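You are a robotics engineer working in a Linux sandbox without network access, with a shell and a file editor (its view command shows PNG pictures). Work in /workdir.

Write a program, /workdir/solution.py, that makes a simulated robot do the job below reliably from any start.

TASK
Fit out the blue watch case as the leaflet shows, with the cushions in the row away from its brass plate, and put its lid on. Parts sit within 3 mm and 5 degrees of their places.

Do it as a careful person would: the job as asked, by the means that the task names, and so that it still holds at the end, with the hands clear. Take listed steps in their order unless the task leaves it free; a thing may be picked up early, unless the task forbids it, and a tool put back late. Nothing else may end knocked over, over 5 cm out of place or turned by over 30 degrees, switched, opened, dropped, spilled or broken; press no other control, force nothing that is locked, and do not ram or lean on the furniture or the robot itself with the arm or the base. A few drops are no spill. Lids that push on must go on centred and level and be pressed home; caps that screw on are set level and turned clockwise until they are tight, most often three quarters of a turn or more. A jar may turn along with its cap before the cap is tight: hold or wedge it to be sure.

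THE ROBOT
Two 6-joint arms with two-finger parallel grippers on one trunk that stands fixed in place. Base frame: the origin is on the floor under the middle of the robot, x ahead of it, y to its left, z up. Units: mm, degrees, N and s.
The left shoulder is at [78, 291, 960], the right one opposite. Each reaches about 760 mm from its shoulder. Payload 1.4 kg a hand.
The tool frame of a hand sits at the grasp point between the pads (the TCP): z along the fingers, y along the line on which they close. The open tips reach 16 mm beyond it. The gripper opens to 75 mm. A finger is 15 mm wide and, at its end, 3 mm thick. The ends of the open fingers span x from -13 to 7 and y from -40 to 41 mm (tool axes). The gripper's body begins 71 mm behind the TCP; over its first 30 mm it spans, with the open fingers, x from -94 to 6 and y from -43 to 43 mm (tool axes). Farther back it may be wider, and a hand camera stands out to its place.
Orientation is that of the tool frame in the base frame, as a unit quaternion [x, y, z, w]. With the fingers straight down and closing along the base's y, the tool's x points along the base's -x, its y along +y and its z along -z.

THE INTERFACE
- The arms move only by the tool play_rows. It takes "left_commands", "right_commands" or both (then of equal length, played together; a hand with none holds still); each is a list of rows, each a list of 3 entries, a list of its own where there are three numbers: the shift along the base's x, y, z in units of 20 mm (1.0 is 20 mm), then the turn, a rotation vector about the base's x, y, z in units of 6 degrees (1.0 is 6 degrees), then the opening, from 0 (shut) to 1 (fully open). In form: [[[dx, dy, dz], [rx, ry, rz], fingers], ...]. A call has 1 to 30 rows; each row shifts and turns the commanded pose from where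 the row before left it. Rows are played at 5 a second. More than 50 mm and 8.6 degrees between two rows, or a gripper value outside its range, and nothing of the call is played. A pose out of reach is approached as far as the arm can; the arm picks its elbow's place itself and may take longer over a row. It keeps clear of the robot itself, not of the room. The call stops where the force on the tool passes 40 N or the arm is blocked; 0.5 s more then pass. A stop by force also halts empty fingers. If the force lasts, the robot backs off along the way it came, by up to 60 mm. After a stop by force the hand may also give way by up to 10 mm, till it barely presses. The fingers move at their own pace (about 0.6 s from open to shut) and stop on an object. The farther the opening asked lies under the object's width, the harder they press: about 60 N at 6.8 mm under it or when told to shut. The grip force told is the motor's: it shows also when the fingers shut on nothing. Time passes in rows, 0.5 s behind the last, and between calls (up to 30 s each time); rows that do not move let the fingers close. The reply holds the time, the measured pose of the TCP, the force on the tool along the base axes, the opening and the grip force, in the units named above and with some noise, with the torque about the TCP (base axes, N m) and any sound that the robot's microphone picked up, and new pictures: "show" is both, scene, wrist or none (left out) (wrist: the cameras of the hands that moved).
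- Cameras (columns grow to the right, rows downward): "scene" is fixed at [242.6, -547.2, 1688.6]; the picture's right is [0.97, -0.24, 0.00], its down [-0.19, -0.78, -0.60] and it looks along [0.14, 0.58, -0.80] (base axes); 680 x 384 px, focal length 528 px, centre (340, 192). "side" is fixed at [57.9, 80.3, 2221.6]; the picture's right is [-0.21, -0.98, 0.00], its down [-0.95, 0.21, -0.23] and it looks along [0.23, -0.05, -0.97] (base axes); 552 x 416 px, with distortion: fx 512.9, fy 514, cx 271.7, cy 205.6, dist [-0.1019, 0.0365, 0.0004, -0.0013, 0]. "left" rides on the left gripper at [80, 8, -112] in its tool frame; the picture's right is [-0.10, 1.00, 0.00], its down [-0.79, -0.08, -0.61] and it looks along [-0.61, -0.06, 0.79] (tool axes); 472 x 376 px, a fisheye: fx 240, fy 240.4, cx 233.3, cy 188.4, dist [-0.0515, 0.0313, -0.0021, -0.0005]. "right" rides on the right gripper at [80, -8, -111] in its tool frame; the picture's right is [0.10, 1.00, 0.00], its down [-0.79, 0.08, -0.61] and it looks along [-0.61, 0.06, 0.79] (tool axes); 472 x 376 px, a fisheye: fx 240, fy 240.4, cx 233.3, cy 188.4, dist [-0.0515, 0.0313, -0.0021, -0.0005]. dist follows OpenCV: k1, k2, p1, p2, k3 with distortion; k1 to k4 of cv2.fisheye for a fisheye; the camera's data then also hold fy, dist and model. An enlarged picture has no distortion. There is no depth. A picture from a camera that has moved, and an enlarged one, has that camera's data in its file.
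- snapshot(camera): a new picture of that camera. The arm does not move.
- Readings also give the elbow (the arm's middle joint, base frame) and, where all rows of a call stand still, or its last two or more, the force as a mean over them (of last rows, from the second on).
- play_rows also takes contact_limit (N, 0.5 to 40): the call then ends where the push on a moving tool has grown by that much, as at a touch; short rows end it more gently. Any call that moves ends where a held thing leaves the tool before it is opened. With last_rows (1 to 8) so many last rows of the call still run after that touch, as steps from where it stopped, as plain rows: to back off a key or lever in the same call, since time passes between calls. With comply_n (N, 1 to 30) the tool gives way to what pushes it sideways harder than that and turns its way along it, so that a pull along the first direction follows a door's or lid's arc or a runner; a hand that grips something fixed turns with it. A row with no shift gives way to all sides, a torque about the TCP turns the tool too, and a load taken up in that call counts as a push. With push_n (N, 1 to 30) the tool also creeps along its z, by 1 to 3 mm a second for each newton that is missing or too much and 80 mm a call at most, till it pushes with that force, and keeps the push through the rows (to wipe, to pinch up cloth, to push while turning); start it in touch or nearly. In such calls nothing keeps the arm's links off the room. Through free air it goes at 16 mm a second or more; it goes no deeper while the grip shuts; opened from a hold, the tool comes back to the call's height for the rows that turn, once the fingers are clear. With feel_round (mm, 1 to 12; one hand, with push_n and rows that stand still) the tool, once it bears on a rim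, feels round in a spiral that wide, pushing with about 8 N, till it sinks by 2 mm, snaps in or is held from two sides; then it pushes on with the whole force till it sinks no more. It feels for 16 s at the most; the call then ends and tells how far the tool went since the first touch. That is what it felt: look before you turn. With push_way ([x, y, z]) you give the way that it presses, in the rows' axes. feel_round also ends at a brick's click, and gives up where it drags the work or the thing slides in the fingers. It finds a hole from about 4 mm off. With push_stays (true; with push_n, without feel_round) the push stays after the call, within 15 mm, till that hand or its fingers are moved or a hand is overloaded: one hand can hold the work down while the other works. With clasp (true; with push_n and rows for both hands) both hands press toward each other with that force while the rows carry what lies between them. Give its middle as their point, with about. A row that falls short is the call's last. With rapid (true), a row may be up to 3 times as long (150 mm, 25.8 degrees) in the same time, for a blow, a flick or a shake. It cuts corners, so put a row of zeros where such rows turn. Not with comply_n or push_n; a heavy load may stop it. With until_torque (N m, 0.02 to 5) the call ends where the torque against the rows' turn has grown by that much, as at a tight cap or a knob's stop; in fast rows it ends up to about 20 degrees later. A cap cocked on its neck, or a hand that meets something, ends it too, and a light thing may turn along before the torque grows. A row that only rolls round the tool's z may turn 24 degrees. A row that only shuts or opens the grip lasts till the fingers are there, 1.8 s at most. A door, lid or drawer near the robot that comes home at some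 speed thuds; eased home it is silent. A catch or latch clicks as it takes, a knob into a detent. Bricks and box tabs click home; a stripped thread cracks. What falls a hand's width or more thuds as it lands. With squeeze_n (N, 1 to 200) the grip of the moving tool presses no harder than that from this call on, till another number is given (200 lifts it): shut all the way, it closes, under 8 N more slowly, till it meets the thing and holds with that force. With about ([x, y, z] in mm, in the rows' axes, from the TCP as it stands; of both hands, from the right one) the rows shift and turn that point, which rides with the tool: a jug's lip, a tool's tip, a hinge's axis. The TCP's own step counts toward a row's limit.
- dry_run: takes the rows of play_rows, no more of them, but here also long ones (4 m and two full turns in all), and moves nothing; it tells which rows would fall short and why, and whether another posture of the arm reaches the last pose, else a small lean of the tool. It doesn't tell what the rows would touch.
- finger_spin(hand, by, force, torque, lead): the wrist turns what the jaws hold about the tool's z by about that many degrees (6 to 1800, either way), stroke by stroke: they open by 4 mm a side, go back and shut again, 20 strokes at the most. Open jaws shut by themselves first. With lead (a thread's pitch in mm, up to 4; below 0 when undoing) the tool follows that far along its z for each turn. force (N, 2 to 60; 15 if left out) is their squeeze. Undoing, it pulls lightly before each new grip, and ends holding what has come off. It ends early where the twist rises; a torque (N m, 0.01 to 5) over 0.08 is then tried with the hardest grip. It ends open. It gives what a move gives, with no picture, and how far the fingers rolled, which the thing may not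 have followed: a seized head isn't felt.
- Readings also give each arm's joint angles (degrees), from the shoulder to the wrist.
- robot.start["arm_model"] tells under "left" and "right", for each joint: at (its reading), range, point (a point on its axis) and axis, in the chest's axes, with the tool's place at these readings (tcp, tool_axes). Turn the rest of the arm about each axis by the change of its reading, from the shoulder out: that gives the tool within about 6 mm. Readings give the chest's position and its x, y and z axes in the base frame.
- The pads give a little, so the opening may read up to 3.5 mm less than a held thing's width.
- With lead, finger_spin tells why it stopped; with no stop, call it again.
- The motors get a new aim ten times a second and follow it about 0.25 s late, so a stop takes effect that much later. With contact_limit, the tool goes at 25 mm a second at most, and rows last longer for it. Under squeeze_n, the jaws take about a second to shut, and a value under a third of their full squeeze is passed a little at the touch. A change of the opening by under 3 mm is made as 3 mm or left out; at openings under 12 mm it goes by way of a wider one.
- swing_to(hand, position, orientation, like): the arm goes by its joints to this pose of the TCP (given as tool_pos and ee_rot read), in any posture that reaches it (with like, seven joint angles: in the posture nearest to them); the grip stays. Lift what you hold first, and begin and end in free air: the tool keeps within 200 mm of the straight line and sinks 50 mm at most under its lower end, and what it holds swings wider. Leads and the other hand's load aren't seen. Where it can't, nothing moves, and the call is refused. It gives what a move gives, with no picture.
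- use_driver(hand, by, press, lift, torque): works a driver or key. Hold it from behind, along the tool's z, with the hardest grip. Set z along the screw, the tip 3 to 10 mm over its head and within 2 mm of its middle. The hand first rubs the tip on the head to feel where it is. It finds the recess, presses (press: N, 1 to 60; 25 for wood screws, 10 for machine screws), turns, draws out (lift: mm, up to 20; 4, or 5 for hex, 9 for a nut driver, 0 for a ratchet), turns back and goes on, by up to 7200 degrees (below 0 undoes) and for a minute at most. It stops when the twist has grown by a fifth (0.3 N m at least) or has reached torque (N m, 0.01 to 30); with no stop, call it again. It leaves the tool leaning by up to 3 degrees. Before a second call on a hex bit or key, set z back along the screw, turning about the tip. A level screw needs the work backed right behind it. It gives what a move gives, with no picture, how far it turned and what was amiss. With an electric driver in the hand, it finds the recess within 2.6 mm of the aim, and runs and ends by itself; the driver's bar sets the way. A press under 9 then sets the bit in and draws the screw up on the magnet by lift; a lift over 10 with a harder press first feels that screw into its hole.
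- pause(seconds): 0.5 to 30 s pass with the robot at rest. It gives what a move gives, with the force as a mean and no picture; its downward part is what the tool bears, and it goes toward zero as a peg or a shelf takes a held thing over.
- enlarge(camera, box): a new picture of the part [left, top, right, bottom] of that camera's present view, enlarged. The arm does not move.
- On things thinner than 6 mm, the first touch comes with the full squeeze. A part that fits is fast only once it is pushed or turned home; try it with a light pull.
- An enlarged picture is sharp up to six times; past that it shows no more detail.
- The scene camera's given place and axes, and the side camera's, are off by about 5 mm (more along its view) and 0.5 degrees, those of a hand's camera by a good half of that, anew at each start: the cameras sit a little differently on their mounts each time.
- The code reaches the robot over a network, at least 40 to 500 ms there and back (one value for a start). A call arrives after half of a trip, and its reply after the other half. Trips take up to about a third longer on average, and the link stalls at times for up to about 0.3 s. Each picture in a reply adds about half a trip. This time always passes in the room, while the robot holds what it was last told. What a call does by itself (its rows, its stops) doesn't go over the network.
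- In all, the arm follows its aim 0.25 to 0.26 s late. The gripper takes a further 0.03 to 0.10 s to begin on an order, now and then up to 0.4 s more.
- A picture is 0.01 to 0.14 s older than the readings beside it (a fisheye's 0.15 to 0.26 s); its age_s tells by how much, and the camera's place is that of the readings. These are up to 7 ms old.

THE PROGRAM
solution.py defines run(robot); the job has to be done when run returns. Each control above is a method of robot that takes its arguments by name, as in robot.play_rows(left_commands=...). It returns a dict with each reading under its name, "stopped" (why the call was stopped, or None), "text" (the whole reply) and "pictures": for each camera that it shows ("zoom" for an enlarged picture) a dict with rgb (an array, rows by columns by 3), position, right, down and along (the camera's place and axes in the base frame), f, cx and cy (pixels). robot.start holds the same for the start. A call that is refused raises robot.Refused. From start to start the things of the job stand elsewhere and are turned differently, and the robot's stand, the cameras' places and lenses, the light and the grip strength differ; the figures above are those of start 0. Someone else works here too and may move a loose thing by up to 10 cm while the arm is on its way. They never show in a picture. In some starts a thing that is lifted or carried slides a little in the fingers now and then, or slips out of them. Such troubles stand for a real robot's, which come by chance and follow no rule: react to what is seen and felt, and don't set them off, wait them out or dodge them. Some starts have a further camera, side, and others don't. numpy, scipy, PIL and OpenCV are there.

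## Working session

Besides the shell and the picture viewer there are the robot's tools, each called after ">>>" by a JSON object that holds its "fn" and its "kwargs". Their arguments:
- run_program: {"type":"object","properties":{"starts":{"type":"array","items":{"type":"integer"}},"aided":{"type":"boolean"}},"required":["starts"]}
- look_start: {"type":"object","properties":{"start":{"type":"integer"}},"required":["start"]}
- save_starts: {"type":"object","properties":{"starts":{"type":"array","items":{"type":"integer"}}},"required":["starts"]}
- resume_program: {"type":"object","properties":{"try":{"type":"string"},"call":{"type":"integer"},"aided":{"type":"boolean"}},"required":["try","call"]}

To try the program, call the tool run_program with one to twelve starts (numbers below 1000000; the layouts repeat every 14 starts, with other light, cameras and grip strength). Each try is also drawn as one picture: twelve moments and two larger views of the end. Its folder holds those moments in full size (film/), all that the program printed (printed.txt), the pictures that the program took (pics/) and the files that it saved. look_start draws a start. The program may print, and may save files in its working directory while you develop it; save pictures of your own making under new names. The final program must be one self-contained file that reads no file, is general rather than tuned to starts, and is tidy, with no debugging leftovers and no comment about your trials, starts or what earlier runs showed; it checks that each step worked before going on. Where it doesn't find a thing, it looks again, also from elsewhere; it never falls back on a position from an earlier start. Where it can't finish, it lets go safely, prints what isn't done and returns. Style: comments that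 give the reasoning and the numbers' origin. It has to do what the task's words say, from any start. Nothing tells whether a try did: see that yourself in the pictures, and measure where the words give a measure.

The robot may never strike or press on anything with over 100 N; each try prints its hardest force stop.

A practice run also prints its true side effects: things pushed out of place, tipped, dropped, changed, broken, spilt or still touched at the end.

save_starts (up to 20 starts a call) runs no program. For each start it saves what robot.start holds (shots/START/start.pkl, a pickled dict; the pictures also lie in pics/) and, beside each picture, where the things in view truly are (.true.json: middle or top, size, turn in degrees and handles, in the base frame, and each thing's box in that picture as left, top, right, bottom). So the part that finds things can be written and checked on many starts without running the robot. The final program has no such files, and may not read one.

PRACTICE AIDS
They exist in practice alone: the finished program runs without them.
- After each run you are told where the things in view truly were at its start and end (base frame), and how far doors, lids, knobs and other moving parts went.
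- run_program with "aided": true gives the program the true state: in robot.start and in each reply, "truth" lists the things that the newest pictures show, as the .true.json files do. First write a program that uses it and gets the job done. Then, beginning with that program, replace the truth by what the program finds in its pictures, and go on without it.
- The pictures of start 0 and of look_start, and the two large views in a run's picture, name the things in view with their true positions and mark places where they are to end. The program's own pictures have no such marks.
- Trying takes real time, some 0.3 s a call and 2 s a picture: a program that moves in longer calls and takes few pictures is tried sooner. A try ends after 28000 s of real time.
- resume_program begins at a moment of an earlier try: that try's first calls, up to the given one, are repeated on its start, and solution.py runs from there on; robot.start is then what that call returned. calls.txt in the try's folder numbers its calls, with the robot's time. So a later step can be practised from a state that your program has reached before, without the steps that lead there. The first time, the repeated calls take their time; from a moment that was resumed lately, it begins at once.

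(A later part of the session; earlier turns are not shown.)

View /workdir/v428b.png

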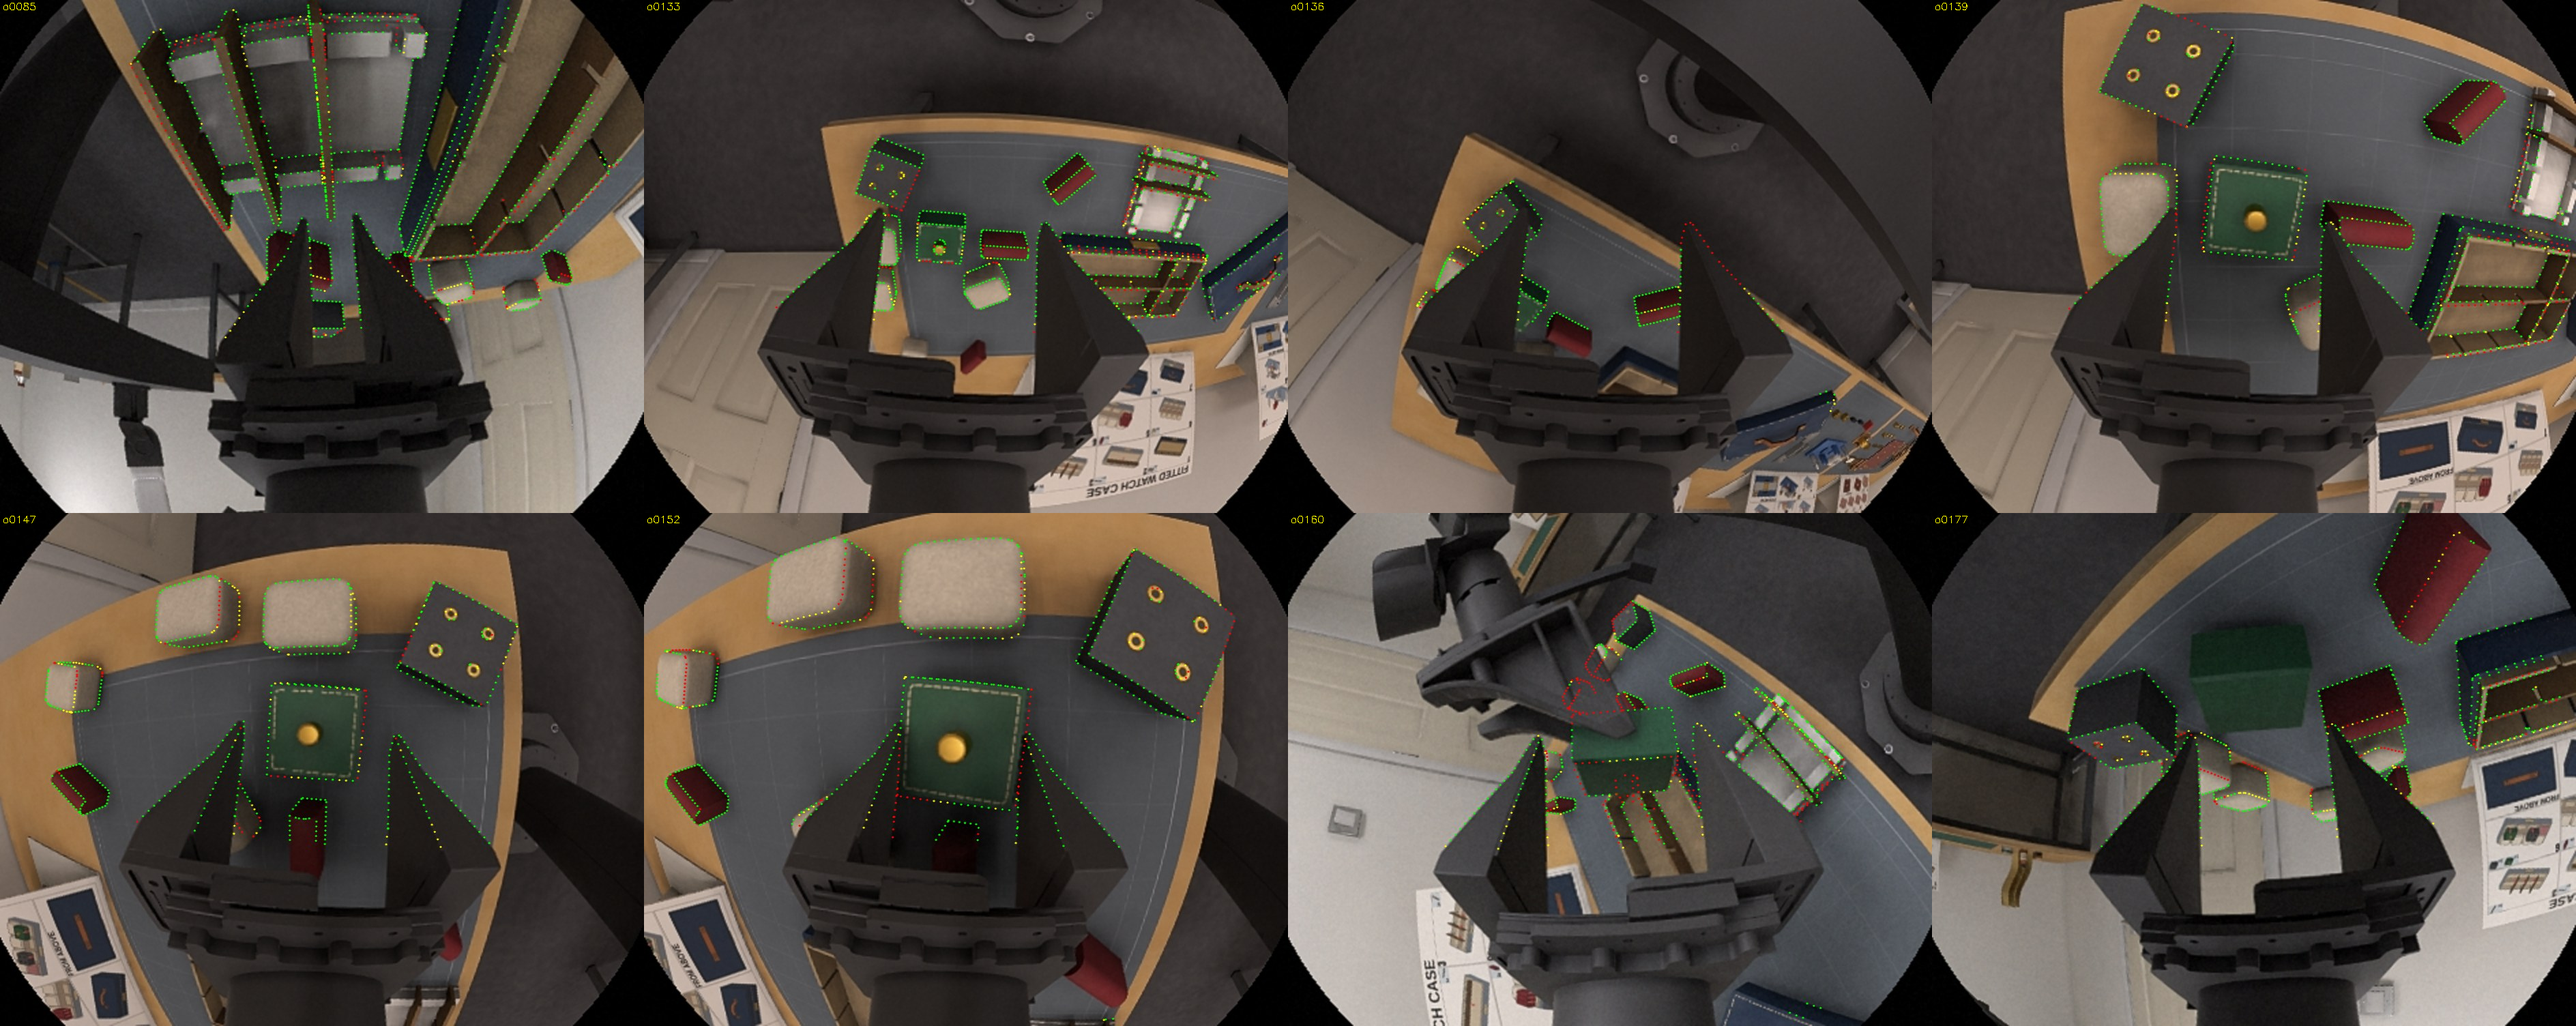

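View /workdir/v426b.png

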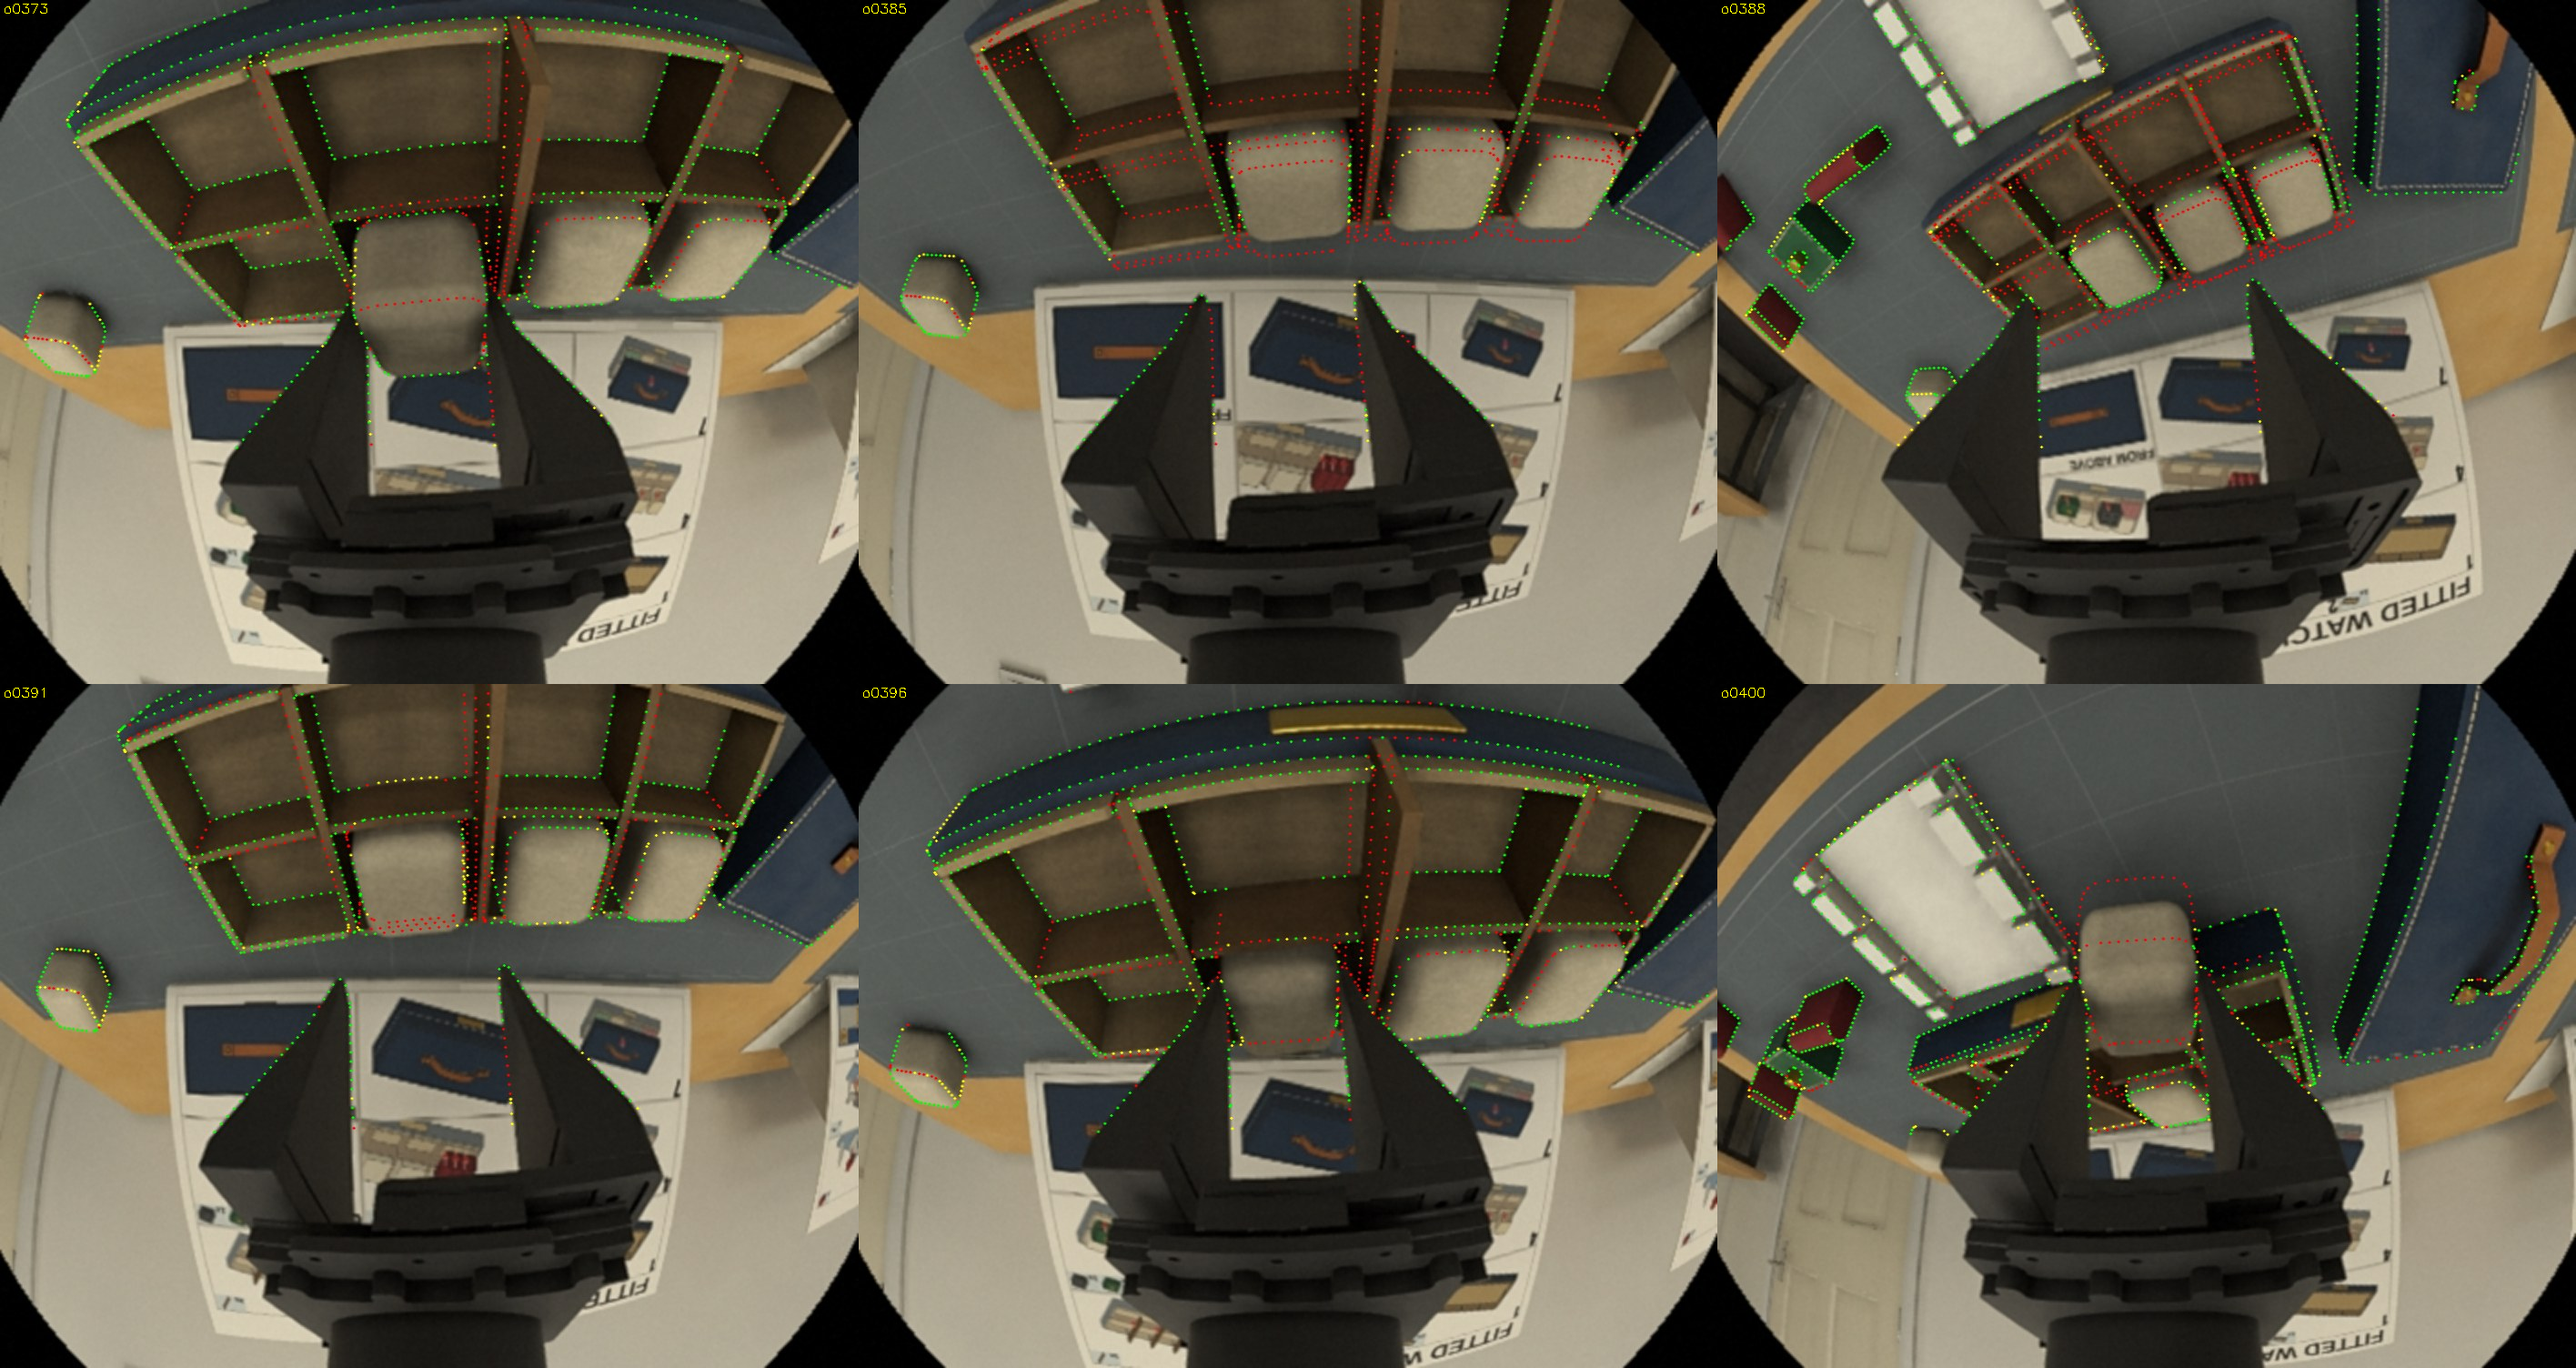

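```bash
cd /workdir; python3 ut.py v426c.png 3 1 runs/039_start426/o0260.jpg runs/039_start426/o0272.jpg runs/039_start426/o0307.jpg runs/039_start426/o0316.jpg runs/039_start426/o0328.jpg runs/039_start426/o0364.jpg; sed -n 196,208p runs/039_start426/dbg.txt | cut -c1-200; sed -n 320,330p runs/039_start426/calls.txt | cut -c1-300; sed -n 95,158p src/shapes.py; grep -n "overturns\|^def release\|^release" src/*.py; cat src/arm.py
```

```text
 313  560.9     step (30.25, -3.0, 1.0) h 30.0 30.2 R -0.0 [-0.13, -0.01, -0.01] low [-0.1 -0.6] high [-0.  -0.7]
 314  562.6     step (27.5, -3.0, 1.0) h 28.8 28.9 R 0.4 [0.13, -0.04, 0.0] low [-0.5  0.5] high [-0.4  0.4]
 314  562.6   dip True 28.75 [0. 0.] -3.0
 316  563.8   held [ 0.2 -0.  -0.1  0.  -0.1 -0. ] (0.65, 48.78) gap 39.0
 317  566.3   level True 28.9 [0. 0.] 2.5
 318  568.2     step (24.4, 2.17, 0.0) h 24.8 24.9 R 0.3 [-0.01, -0.03, 0.03] low [-0.1  0. ] high [-0.1  0. ]
 319  570.1     step (21.3, 1.83, 0.0) h 21.3 21.3 R -0.0 [-0.26, -0.03, -0.01] low [ 0.3 -0.5] high [ 0.3 -0.5]
 320  572.0     step (18.2, 1.5, 0.0) h 19.5 19.5 R 0.6 [0.16, -0.05, 0.0] low [-0.  -0.5] high [-0.  -0.5]
 321  573.9     step (15.1, 1.17, 0.0) h 15.9 16.0 R 0.6 [0.26, -0.04, 0.02] low [-0.1  0.6] high [0.  0.5]
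 322  575.8     step (12.0, 0.83, 0.0) h 12.8 13.1 R 0.4 [0.15, -0.01, 0.03] low [0.1 0.9] high [0.2 0.9]
 322  575.8   sink 6.0 0.4 [ 0.2  0.9  7.   0.2 -0.1  0.1]
 328  582.4   seated cushion [-0.2 -1.3 -0.2  1.6 -0.1 -0. ] 0.93 33.57
 328  582.4 checkpoint 
320 572.0 s play_rows
321 573.9 s play_rows
322 575.8 s play_rows
323 576.9 s play_rows
324 578.0 s play_rows
325 579.3 s play_rows
326 581.2 s play_rows
327 582.4 s pause
328 582.6 s snapshot
329 588.5 s play_rows
330 593.0 s play_rows
            inside = outside.copy()
            inside[:, axis] = side * (inner + 3.5)
            solids.append(Solid(np.vstack([outside, inside]), 'blue'))
            faces = (side * inner, side * (inner + 3.5))
            for (a, b), (c, d) in zip(pieces(half, slots, 5), pieces(half, slots, 7)):
                piece = np.array(corners((a, b), faces, (FLOOR, RIM - 1)) + corners((c, d), faces, (RIM,)))
                solids.append(Solid(piece[:, [1 - axis, axis, 2]], 'tan'))
    return Shape(*solids)


def divider_shape(half, notches, whole, notched):
    return Shape(Solid(corners(both(half), both(2), whole), 'brown'),
                 *[Solid(corners(xs, both(2), notched), 'brown') for xs in pieces(half, notches, 5)])


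def cushion_shape(scale=1.0, radius=8.6):
    points = []
    for a in np.linspace(0, np.pi / 2, 5):
        inset, rise = radius * (1 - np.cos(a)), radius * (1 - np.sin(a))
        points += rounded(21.9 - inset, 27 - inset, radius - inset, (rise, 42.5 - rise))
    return Shape(Solid(np.unique(np.round(points, 6), axis=0) * scale, 'cream'))


def roll_shape(radius=9.0):
    crown = [(radius * np.cos(a), 41.2 - radius + radius * np.sin(a)) for a in np.linspace(0, np.pi, 13)]
    return Shape(Solid(prism(crown + [(-radius, 0), (radius, 0)], both(27.5)), 'red'))


def lid_shape():
    """The strap is 16 wide and 4 thick, and arches 27 above the lid."""
    arch = [(61, 32.5), (44, 32.5), (29, 50.3), (0, 55.5)]
    links = [[(side * x, z - down) for x, z in ends for down in (0, 4)]
             for side in both(1) for ends in zip(arch, arch[1:])]
    return Shape(Solid(rounded(126.4, 66.5, 3, (0, 28.5)), 'blue'),
                 *[Solid(prism(link, both(8.1)), 'strap') for link in links])


def holder_shape():
    return Shape(Solid(corners(both(50), both(60), (0, 4.7)), 'steel'),
                 *[Solid(corners((x - 6, x + 6), ys, (4.7, 17.7)), 'steel')
                   for x in both(42) for ys in pieces(60, HOLDER_SLOTS, 6)])


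# A finger at its tip, knee and root, in the tool's axes: z, from x, to x, inner y, outer y.
FINGER = ((16, -5, 6.2, 0, 2.8), (-12, -29, 7.1, 0.5, 7.2), (-58, -90, 9.9, 1.9, 23.2))


def finger_shape(side):
    tip, knee, root = [corners((x0, x1), (side * y0, side * y1), (z,)) for z, x0, x1, y0, y1 in FINGER]
    return Shape(Solid(tip + knee, 'black'), Solid(knee + root, 'black'))


SHAPES = {
    'case': case_shape(), 'lid': lid_shape(), 'holder': holder_shape(),
    'long divider': divider_shape(120.7, (-PITCH, 0, PITCH), (0, 13.6), (13.6, 27.7)),
    'short divider': divider_shape(60.8, (0,), (14.2, 27.7), (0, 14.2)),
    'cushion': cushion_shape(), 'roll': roll_shape(),
    'pad': Shape(Solid(corners(both(27.4), both(27.4), (0, 39.7)), 'grey'),
                 *[stud(x, y, 3.3, (39, 39.9)) for x in both(11.8) for y in both(11.8)]),
    'coffer': Shape(Solid(corners(both(27.45), both(27.45), (0, 29.6)), 'green'), stud(0, 0, 6.4, (29.6, 42))),
    'finger -': finger_shape(-1), 'finger +': finger_shape(1),
    'palm': Shape(Solid(corners((-94, 11), both(62), (-101, -56)), 'black', matched=False),
                  Solid(corners((-80, -8), both(36), (-260, -101)), 'black', matched=False)),
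}
src/fall.py:25:def overturns(shape, axis=(1, 0, 0)):
src/fall.py:33:    for turn in overturns(thing.shape)[::2]:
src/fall.py:160:    starts += [T @ turn for spot in search.spots() for T in search.poses(*spot) for turn in overturns(shape)[::2]]
src/fall.py:168:            T = max(T @ overturns(shape, [0, 1, 0]), key=lambda T: T[2, 2])
src/job.py:240:            thing.local = thing.local @ overturns(thing.shape, [0, 1, 0])[1]
src/plan.py:90:def release(width):
src/plan.py:311:        sides = [laid_down(shape, turn) for axis in np.eye(3)[:2] for turn in overturns(shape, axis)[1::2]]
src/plan.py:327:        sides = [laid_down(shape, turn) for axis in np.eye(3)[:2] for turn in overturns(shape, axis)]
from plan import *
# ------------------------------------------------------------------------------------------------
# Moving one arm. Goals are true poses of the jaws; the rows are differences of readings.
# ------------------------------------------------------------------------------------------------

FAST, SLOW, CREEP = 35.0, 8.0, 2.5      # mm a row; a degree counts like 5 mm
SAFE_Z = TABLE_Z + 75                   # 20 mm above the highest thing, the lid's strap
TRAIL = np.array([0.13, 0.42, 0.22, 0.25, 0.2, 0.14])   # degrees by which friction holds each joint back


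class Trouble(Exception):
    """A step didn't go as planned. The job then takes stock and plans anew."""


def reading(reply, side):
    return pose(reply[side + '_tool_pos'], Rotation.from_quat(reply[side + '_ee_rot']).as_matrix())


def over(jaws, height):
    """The jaws' pose drawn back upward, square to the line on which they close."""
    return pose(height * unit(UP - jaws[:3, 1] * jaws[2, 1])) @ jaws


def spaced(poses, pace):
    """Poses for the rows along a path. They start and end gently, or the soft arm would swing."""
    twists = np.array([twist_to(a, b) for a, b in zip(poses, poses[1:])])
    efforts = np.maximum(norm(twists[:, :3]), 5 * norm(twists[:, 3:])) / pace + 1e-9
    ends = np.cumsum(efforts)
    rows = np.arange(1.0, np.ceil(ends[-1] + min(2, ends[-1])) + 1)
    speeds = np.minimum(np.minimum(rows, rows[::-1]), 3)
    marks = np.cumsum(speeds) / speeds.sum() * ends[-1]
    which = np.minimum(np.searchsorted(ends, marks), len(ends) - 1)
    return nudged(poses[which], twists[which] * (1 - (ends[which] - marks) / efforts[which])[:, None])


class Arm:
    def __init__(self, robot, world, hand):
        self.robot, self.world, self.hand, self.side = robot, world, hand, hand.kind
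        self.opening, self.squeeze = 75.0, 0.0
        self.aim = hand.read        # what the arm would read if nothing held it back
        self.trail = np.zeros(6)
        self.felt = np.zeros(3)     # the upward force on the tool, and the torques about x and y

    @property
    def load(self):
        return next((thing for thing in self.world.known() if thing.parent is self.hand), None)

    def jaws_for(self, T):
        """Where the jaws are when their load is at T."""
        return T @ inv(self.load.local) @ self.hand.jaws.local

    def take_in(self, reply):
        self.world.moved(self.hand, reading(reply, self.side))
        self.hand.set_gap(reply[self.side + '_finger_gap'])
        self.squeeze = reply[self.side + '_gripper_force']
        force = reply.get(self.side + '_mean force', reply[self.side + '_ft_force'])
        self.felt = np.r_[force[2], reply[self.side + '_torque'][:2]]

    def play(self, steps, **options):
        rows = [[(step[:3] / 20).tolist(), (step[3:] / 6).tolist(), self.opening / 75] for step in steps]
        for first in range(0, len(rows), 30):
            reply = self.robot.play_rows(**{self.side + '_commands': rows[first:first + 30]}, **options)
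            self.take_in(reply)
            if reply['stopped']:
                self.aim = self.hand.read
                raise Trouble(reply['stopped'])

    def follow(self, jaws, pace):
        """Go through these poses. The rows start from the reading, which mends the last move's error."""
        path = np.concatenate([[self.hand.read], self.hand.reading_for(np.array(jaws))])
        aims = np.concatenate([path[:1], spaced(path, pace)])
        steps = [twist_to(a, b) for a, b in zip(aims, aims[1:])] + [np.zeros(6)]
        # A joint that turns round stands still till its friction is taken up, so that much is added.
        steps[0] = steps[0] + self.turn_joints(5 * twist_to(*path[-2:]), path[-1])
        self.aim = path[-1]
        self.play(steps)

    def turn_joints(self, twist, read):
        """Keep track of how the joints trail. Gives the part of the twist that is lost in that."""
        joints, before = self.hand.effects(read)[:, 6:12], self.trail
        self.trail = np.clip(before + np.linalg.lstsq(joints, twist, rcond=None)[0], -TRAIL, TRAIL)
        return joints @ (self.trail - before)

    def inch(self, jaws):
        """A step of a few mm. Half of the last one's error is mended; the rest is mostly chance."""
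        start = nudged(self.aim, 0.55 * twist_to(self.aim, self.hand.read))
        step = twist_to(start, self.hand.reading_for(jaws))
        step[2] = min(step[2], 0)       # a step up would overshoot, and lift the part out again
        self.aim = nudged(start, step)
        self.turn_joints(step, self.aim)
        rows = int(np.ceil(max(norm(step[:3]), 2 * norm(step[3:]), 2) / 1.5))
        self.play([step / rows] * rows + [np.zeros(6)] * 3)     # still rows give a mean of the force

    def resistance(self, free):
        """How hard something bears from below (N). A push on a long part's end shows best as torque."""
        grown = self.felt - free
        return grown[0] + 8 * norm(grown[1:])

    def sway(self, twist):
        """Out by that twist, as far to the other side, and back."""
        self.play(np.outer([1] * 4 + [-1] * 8 + [1] * 4 + [0] * 3, twist / 4))

    def go(self, jaws, pace=SLOW):
        self.follow([jaws], pace)

    def rise(self, height, pace=SLOW):
        self.go(raised(self.hand.jaws.T, height), pace)

    def set_fingers(self, opening, squeeze=None):
        self.opening = min(opening, 75.0)
        self.play(np.zeros((2, 6)), **({'squeeze_n': squeeze} if squeeze else {}))

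    def settle(self):
        """Wait till the arm has stopped swinging; a picture is older than the readings beside it."""
        for _ in range(8):
            before, gap = self.hand.read, self.hand.gap
            self.take_in(self.robot.pause(seconds=0.5))
            if norm(twist_to(before, self.hand.read)[:3]) < 0.35 and abs(self.hand.gap - gap) < 1:
                break

    def picture(self):
        self.settle()
        data = self.robot.snapshot(camera=self.side)['pictures'][self.side]
        self.world.moved(self.hand, camera_pose(data) @ inv(self.hand.mount))
        return Picture(data, self.hand)

    def travel(self, goal, leaflet):
        """Up, across and down. The wrist's three joints each turn evenly, so none passes its end."""
        hand, pivot = self.hand, PIVOT[self.side]
        ends, share = np.array([hand.jaws.T, goal]), np.linspace(0, 1, 21)[:, None]
        wrists = apply(ends, WRIST)
        wrist = wrists[0] + share * (wrists[1] - wrists[0])
        out = unit((wrist - pivot) * [1, 1, 0])
        down = np.array([hand_axes(np.degrees(np.arctan2(y, x)), 0) for x, y, _ in out])
        angles = Rotation.from_matrix(np.swapaxes(down[[0, -1]], 1, 2) @ ends[:, :3, :3]).as_euler('YXZ')
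        axes = down @ Rotation.from_euler('YXZ', angles[0] + share * (angles[1] - angles[0])).as_matrix()
        path = pose(wrist - axes @ WRIST, axes)
        points = hand_points(self.opening)
        if self.load:
            points = np.vstack([points, apply(inv(hand.jaws.T) @ self.load.T, self.load.shape.points)])
        path[:, 2, 3] += np.maximum(SAFE_Z - apply(path, points)[..., 2].min(1), 0)
        for _ in range(20):     # draw the path in where it is out of reach or near the leaflet
            tight = (hand.spare(path) < 8) & (norm(apply(path, WRIST) - pivot) > 450)
            tight |= clearance(apply(path, points), [leaflet] if leaflet else []) < 10
            path[:, :3, 3] -= 6 * out * np.minimum(np.convolve(tight, [0.5, 1, 0.5], 'same'), 1)[:, None]
        self.follow([*path, goal], FAST)
        if norm(twist_to(hand.jaws.T, goal)[:3]) > 30:
            raise Trouble(f'the {self.side} arm fell short of its goal')
```

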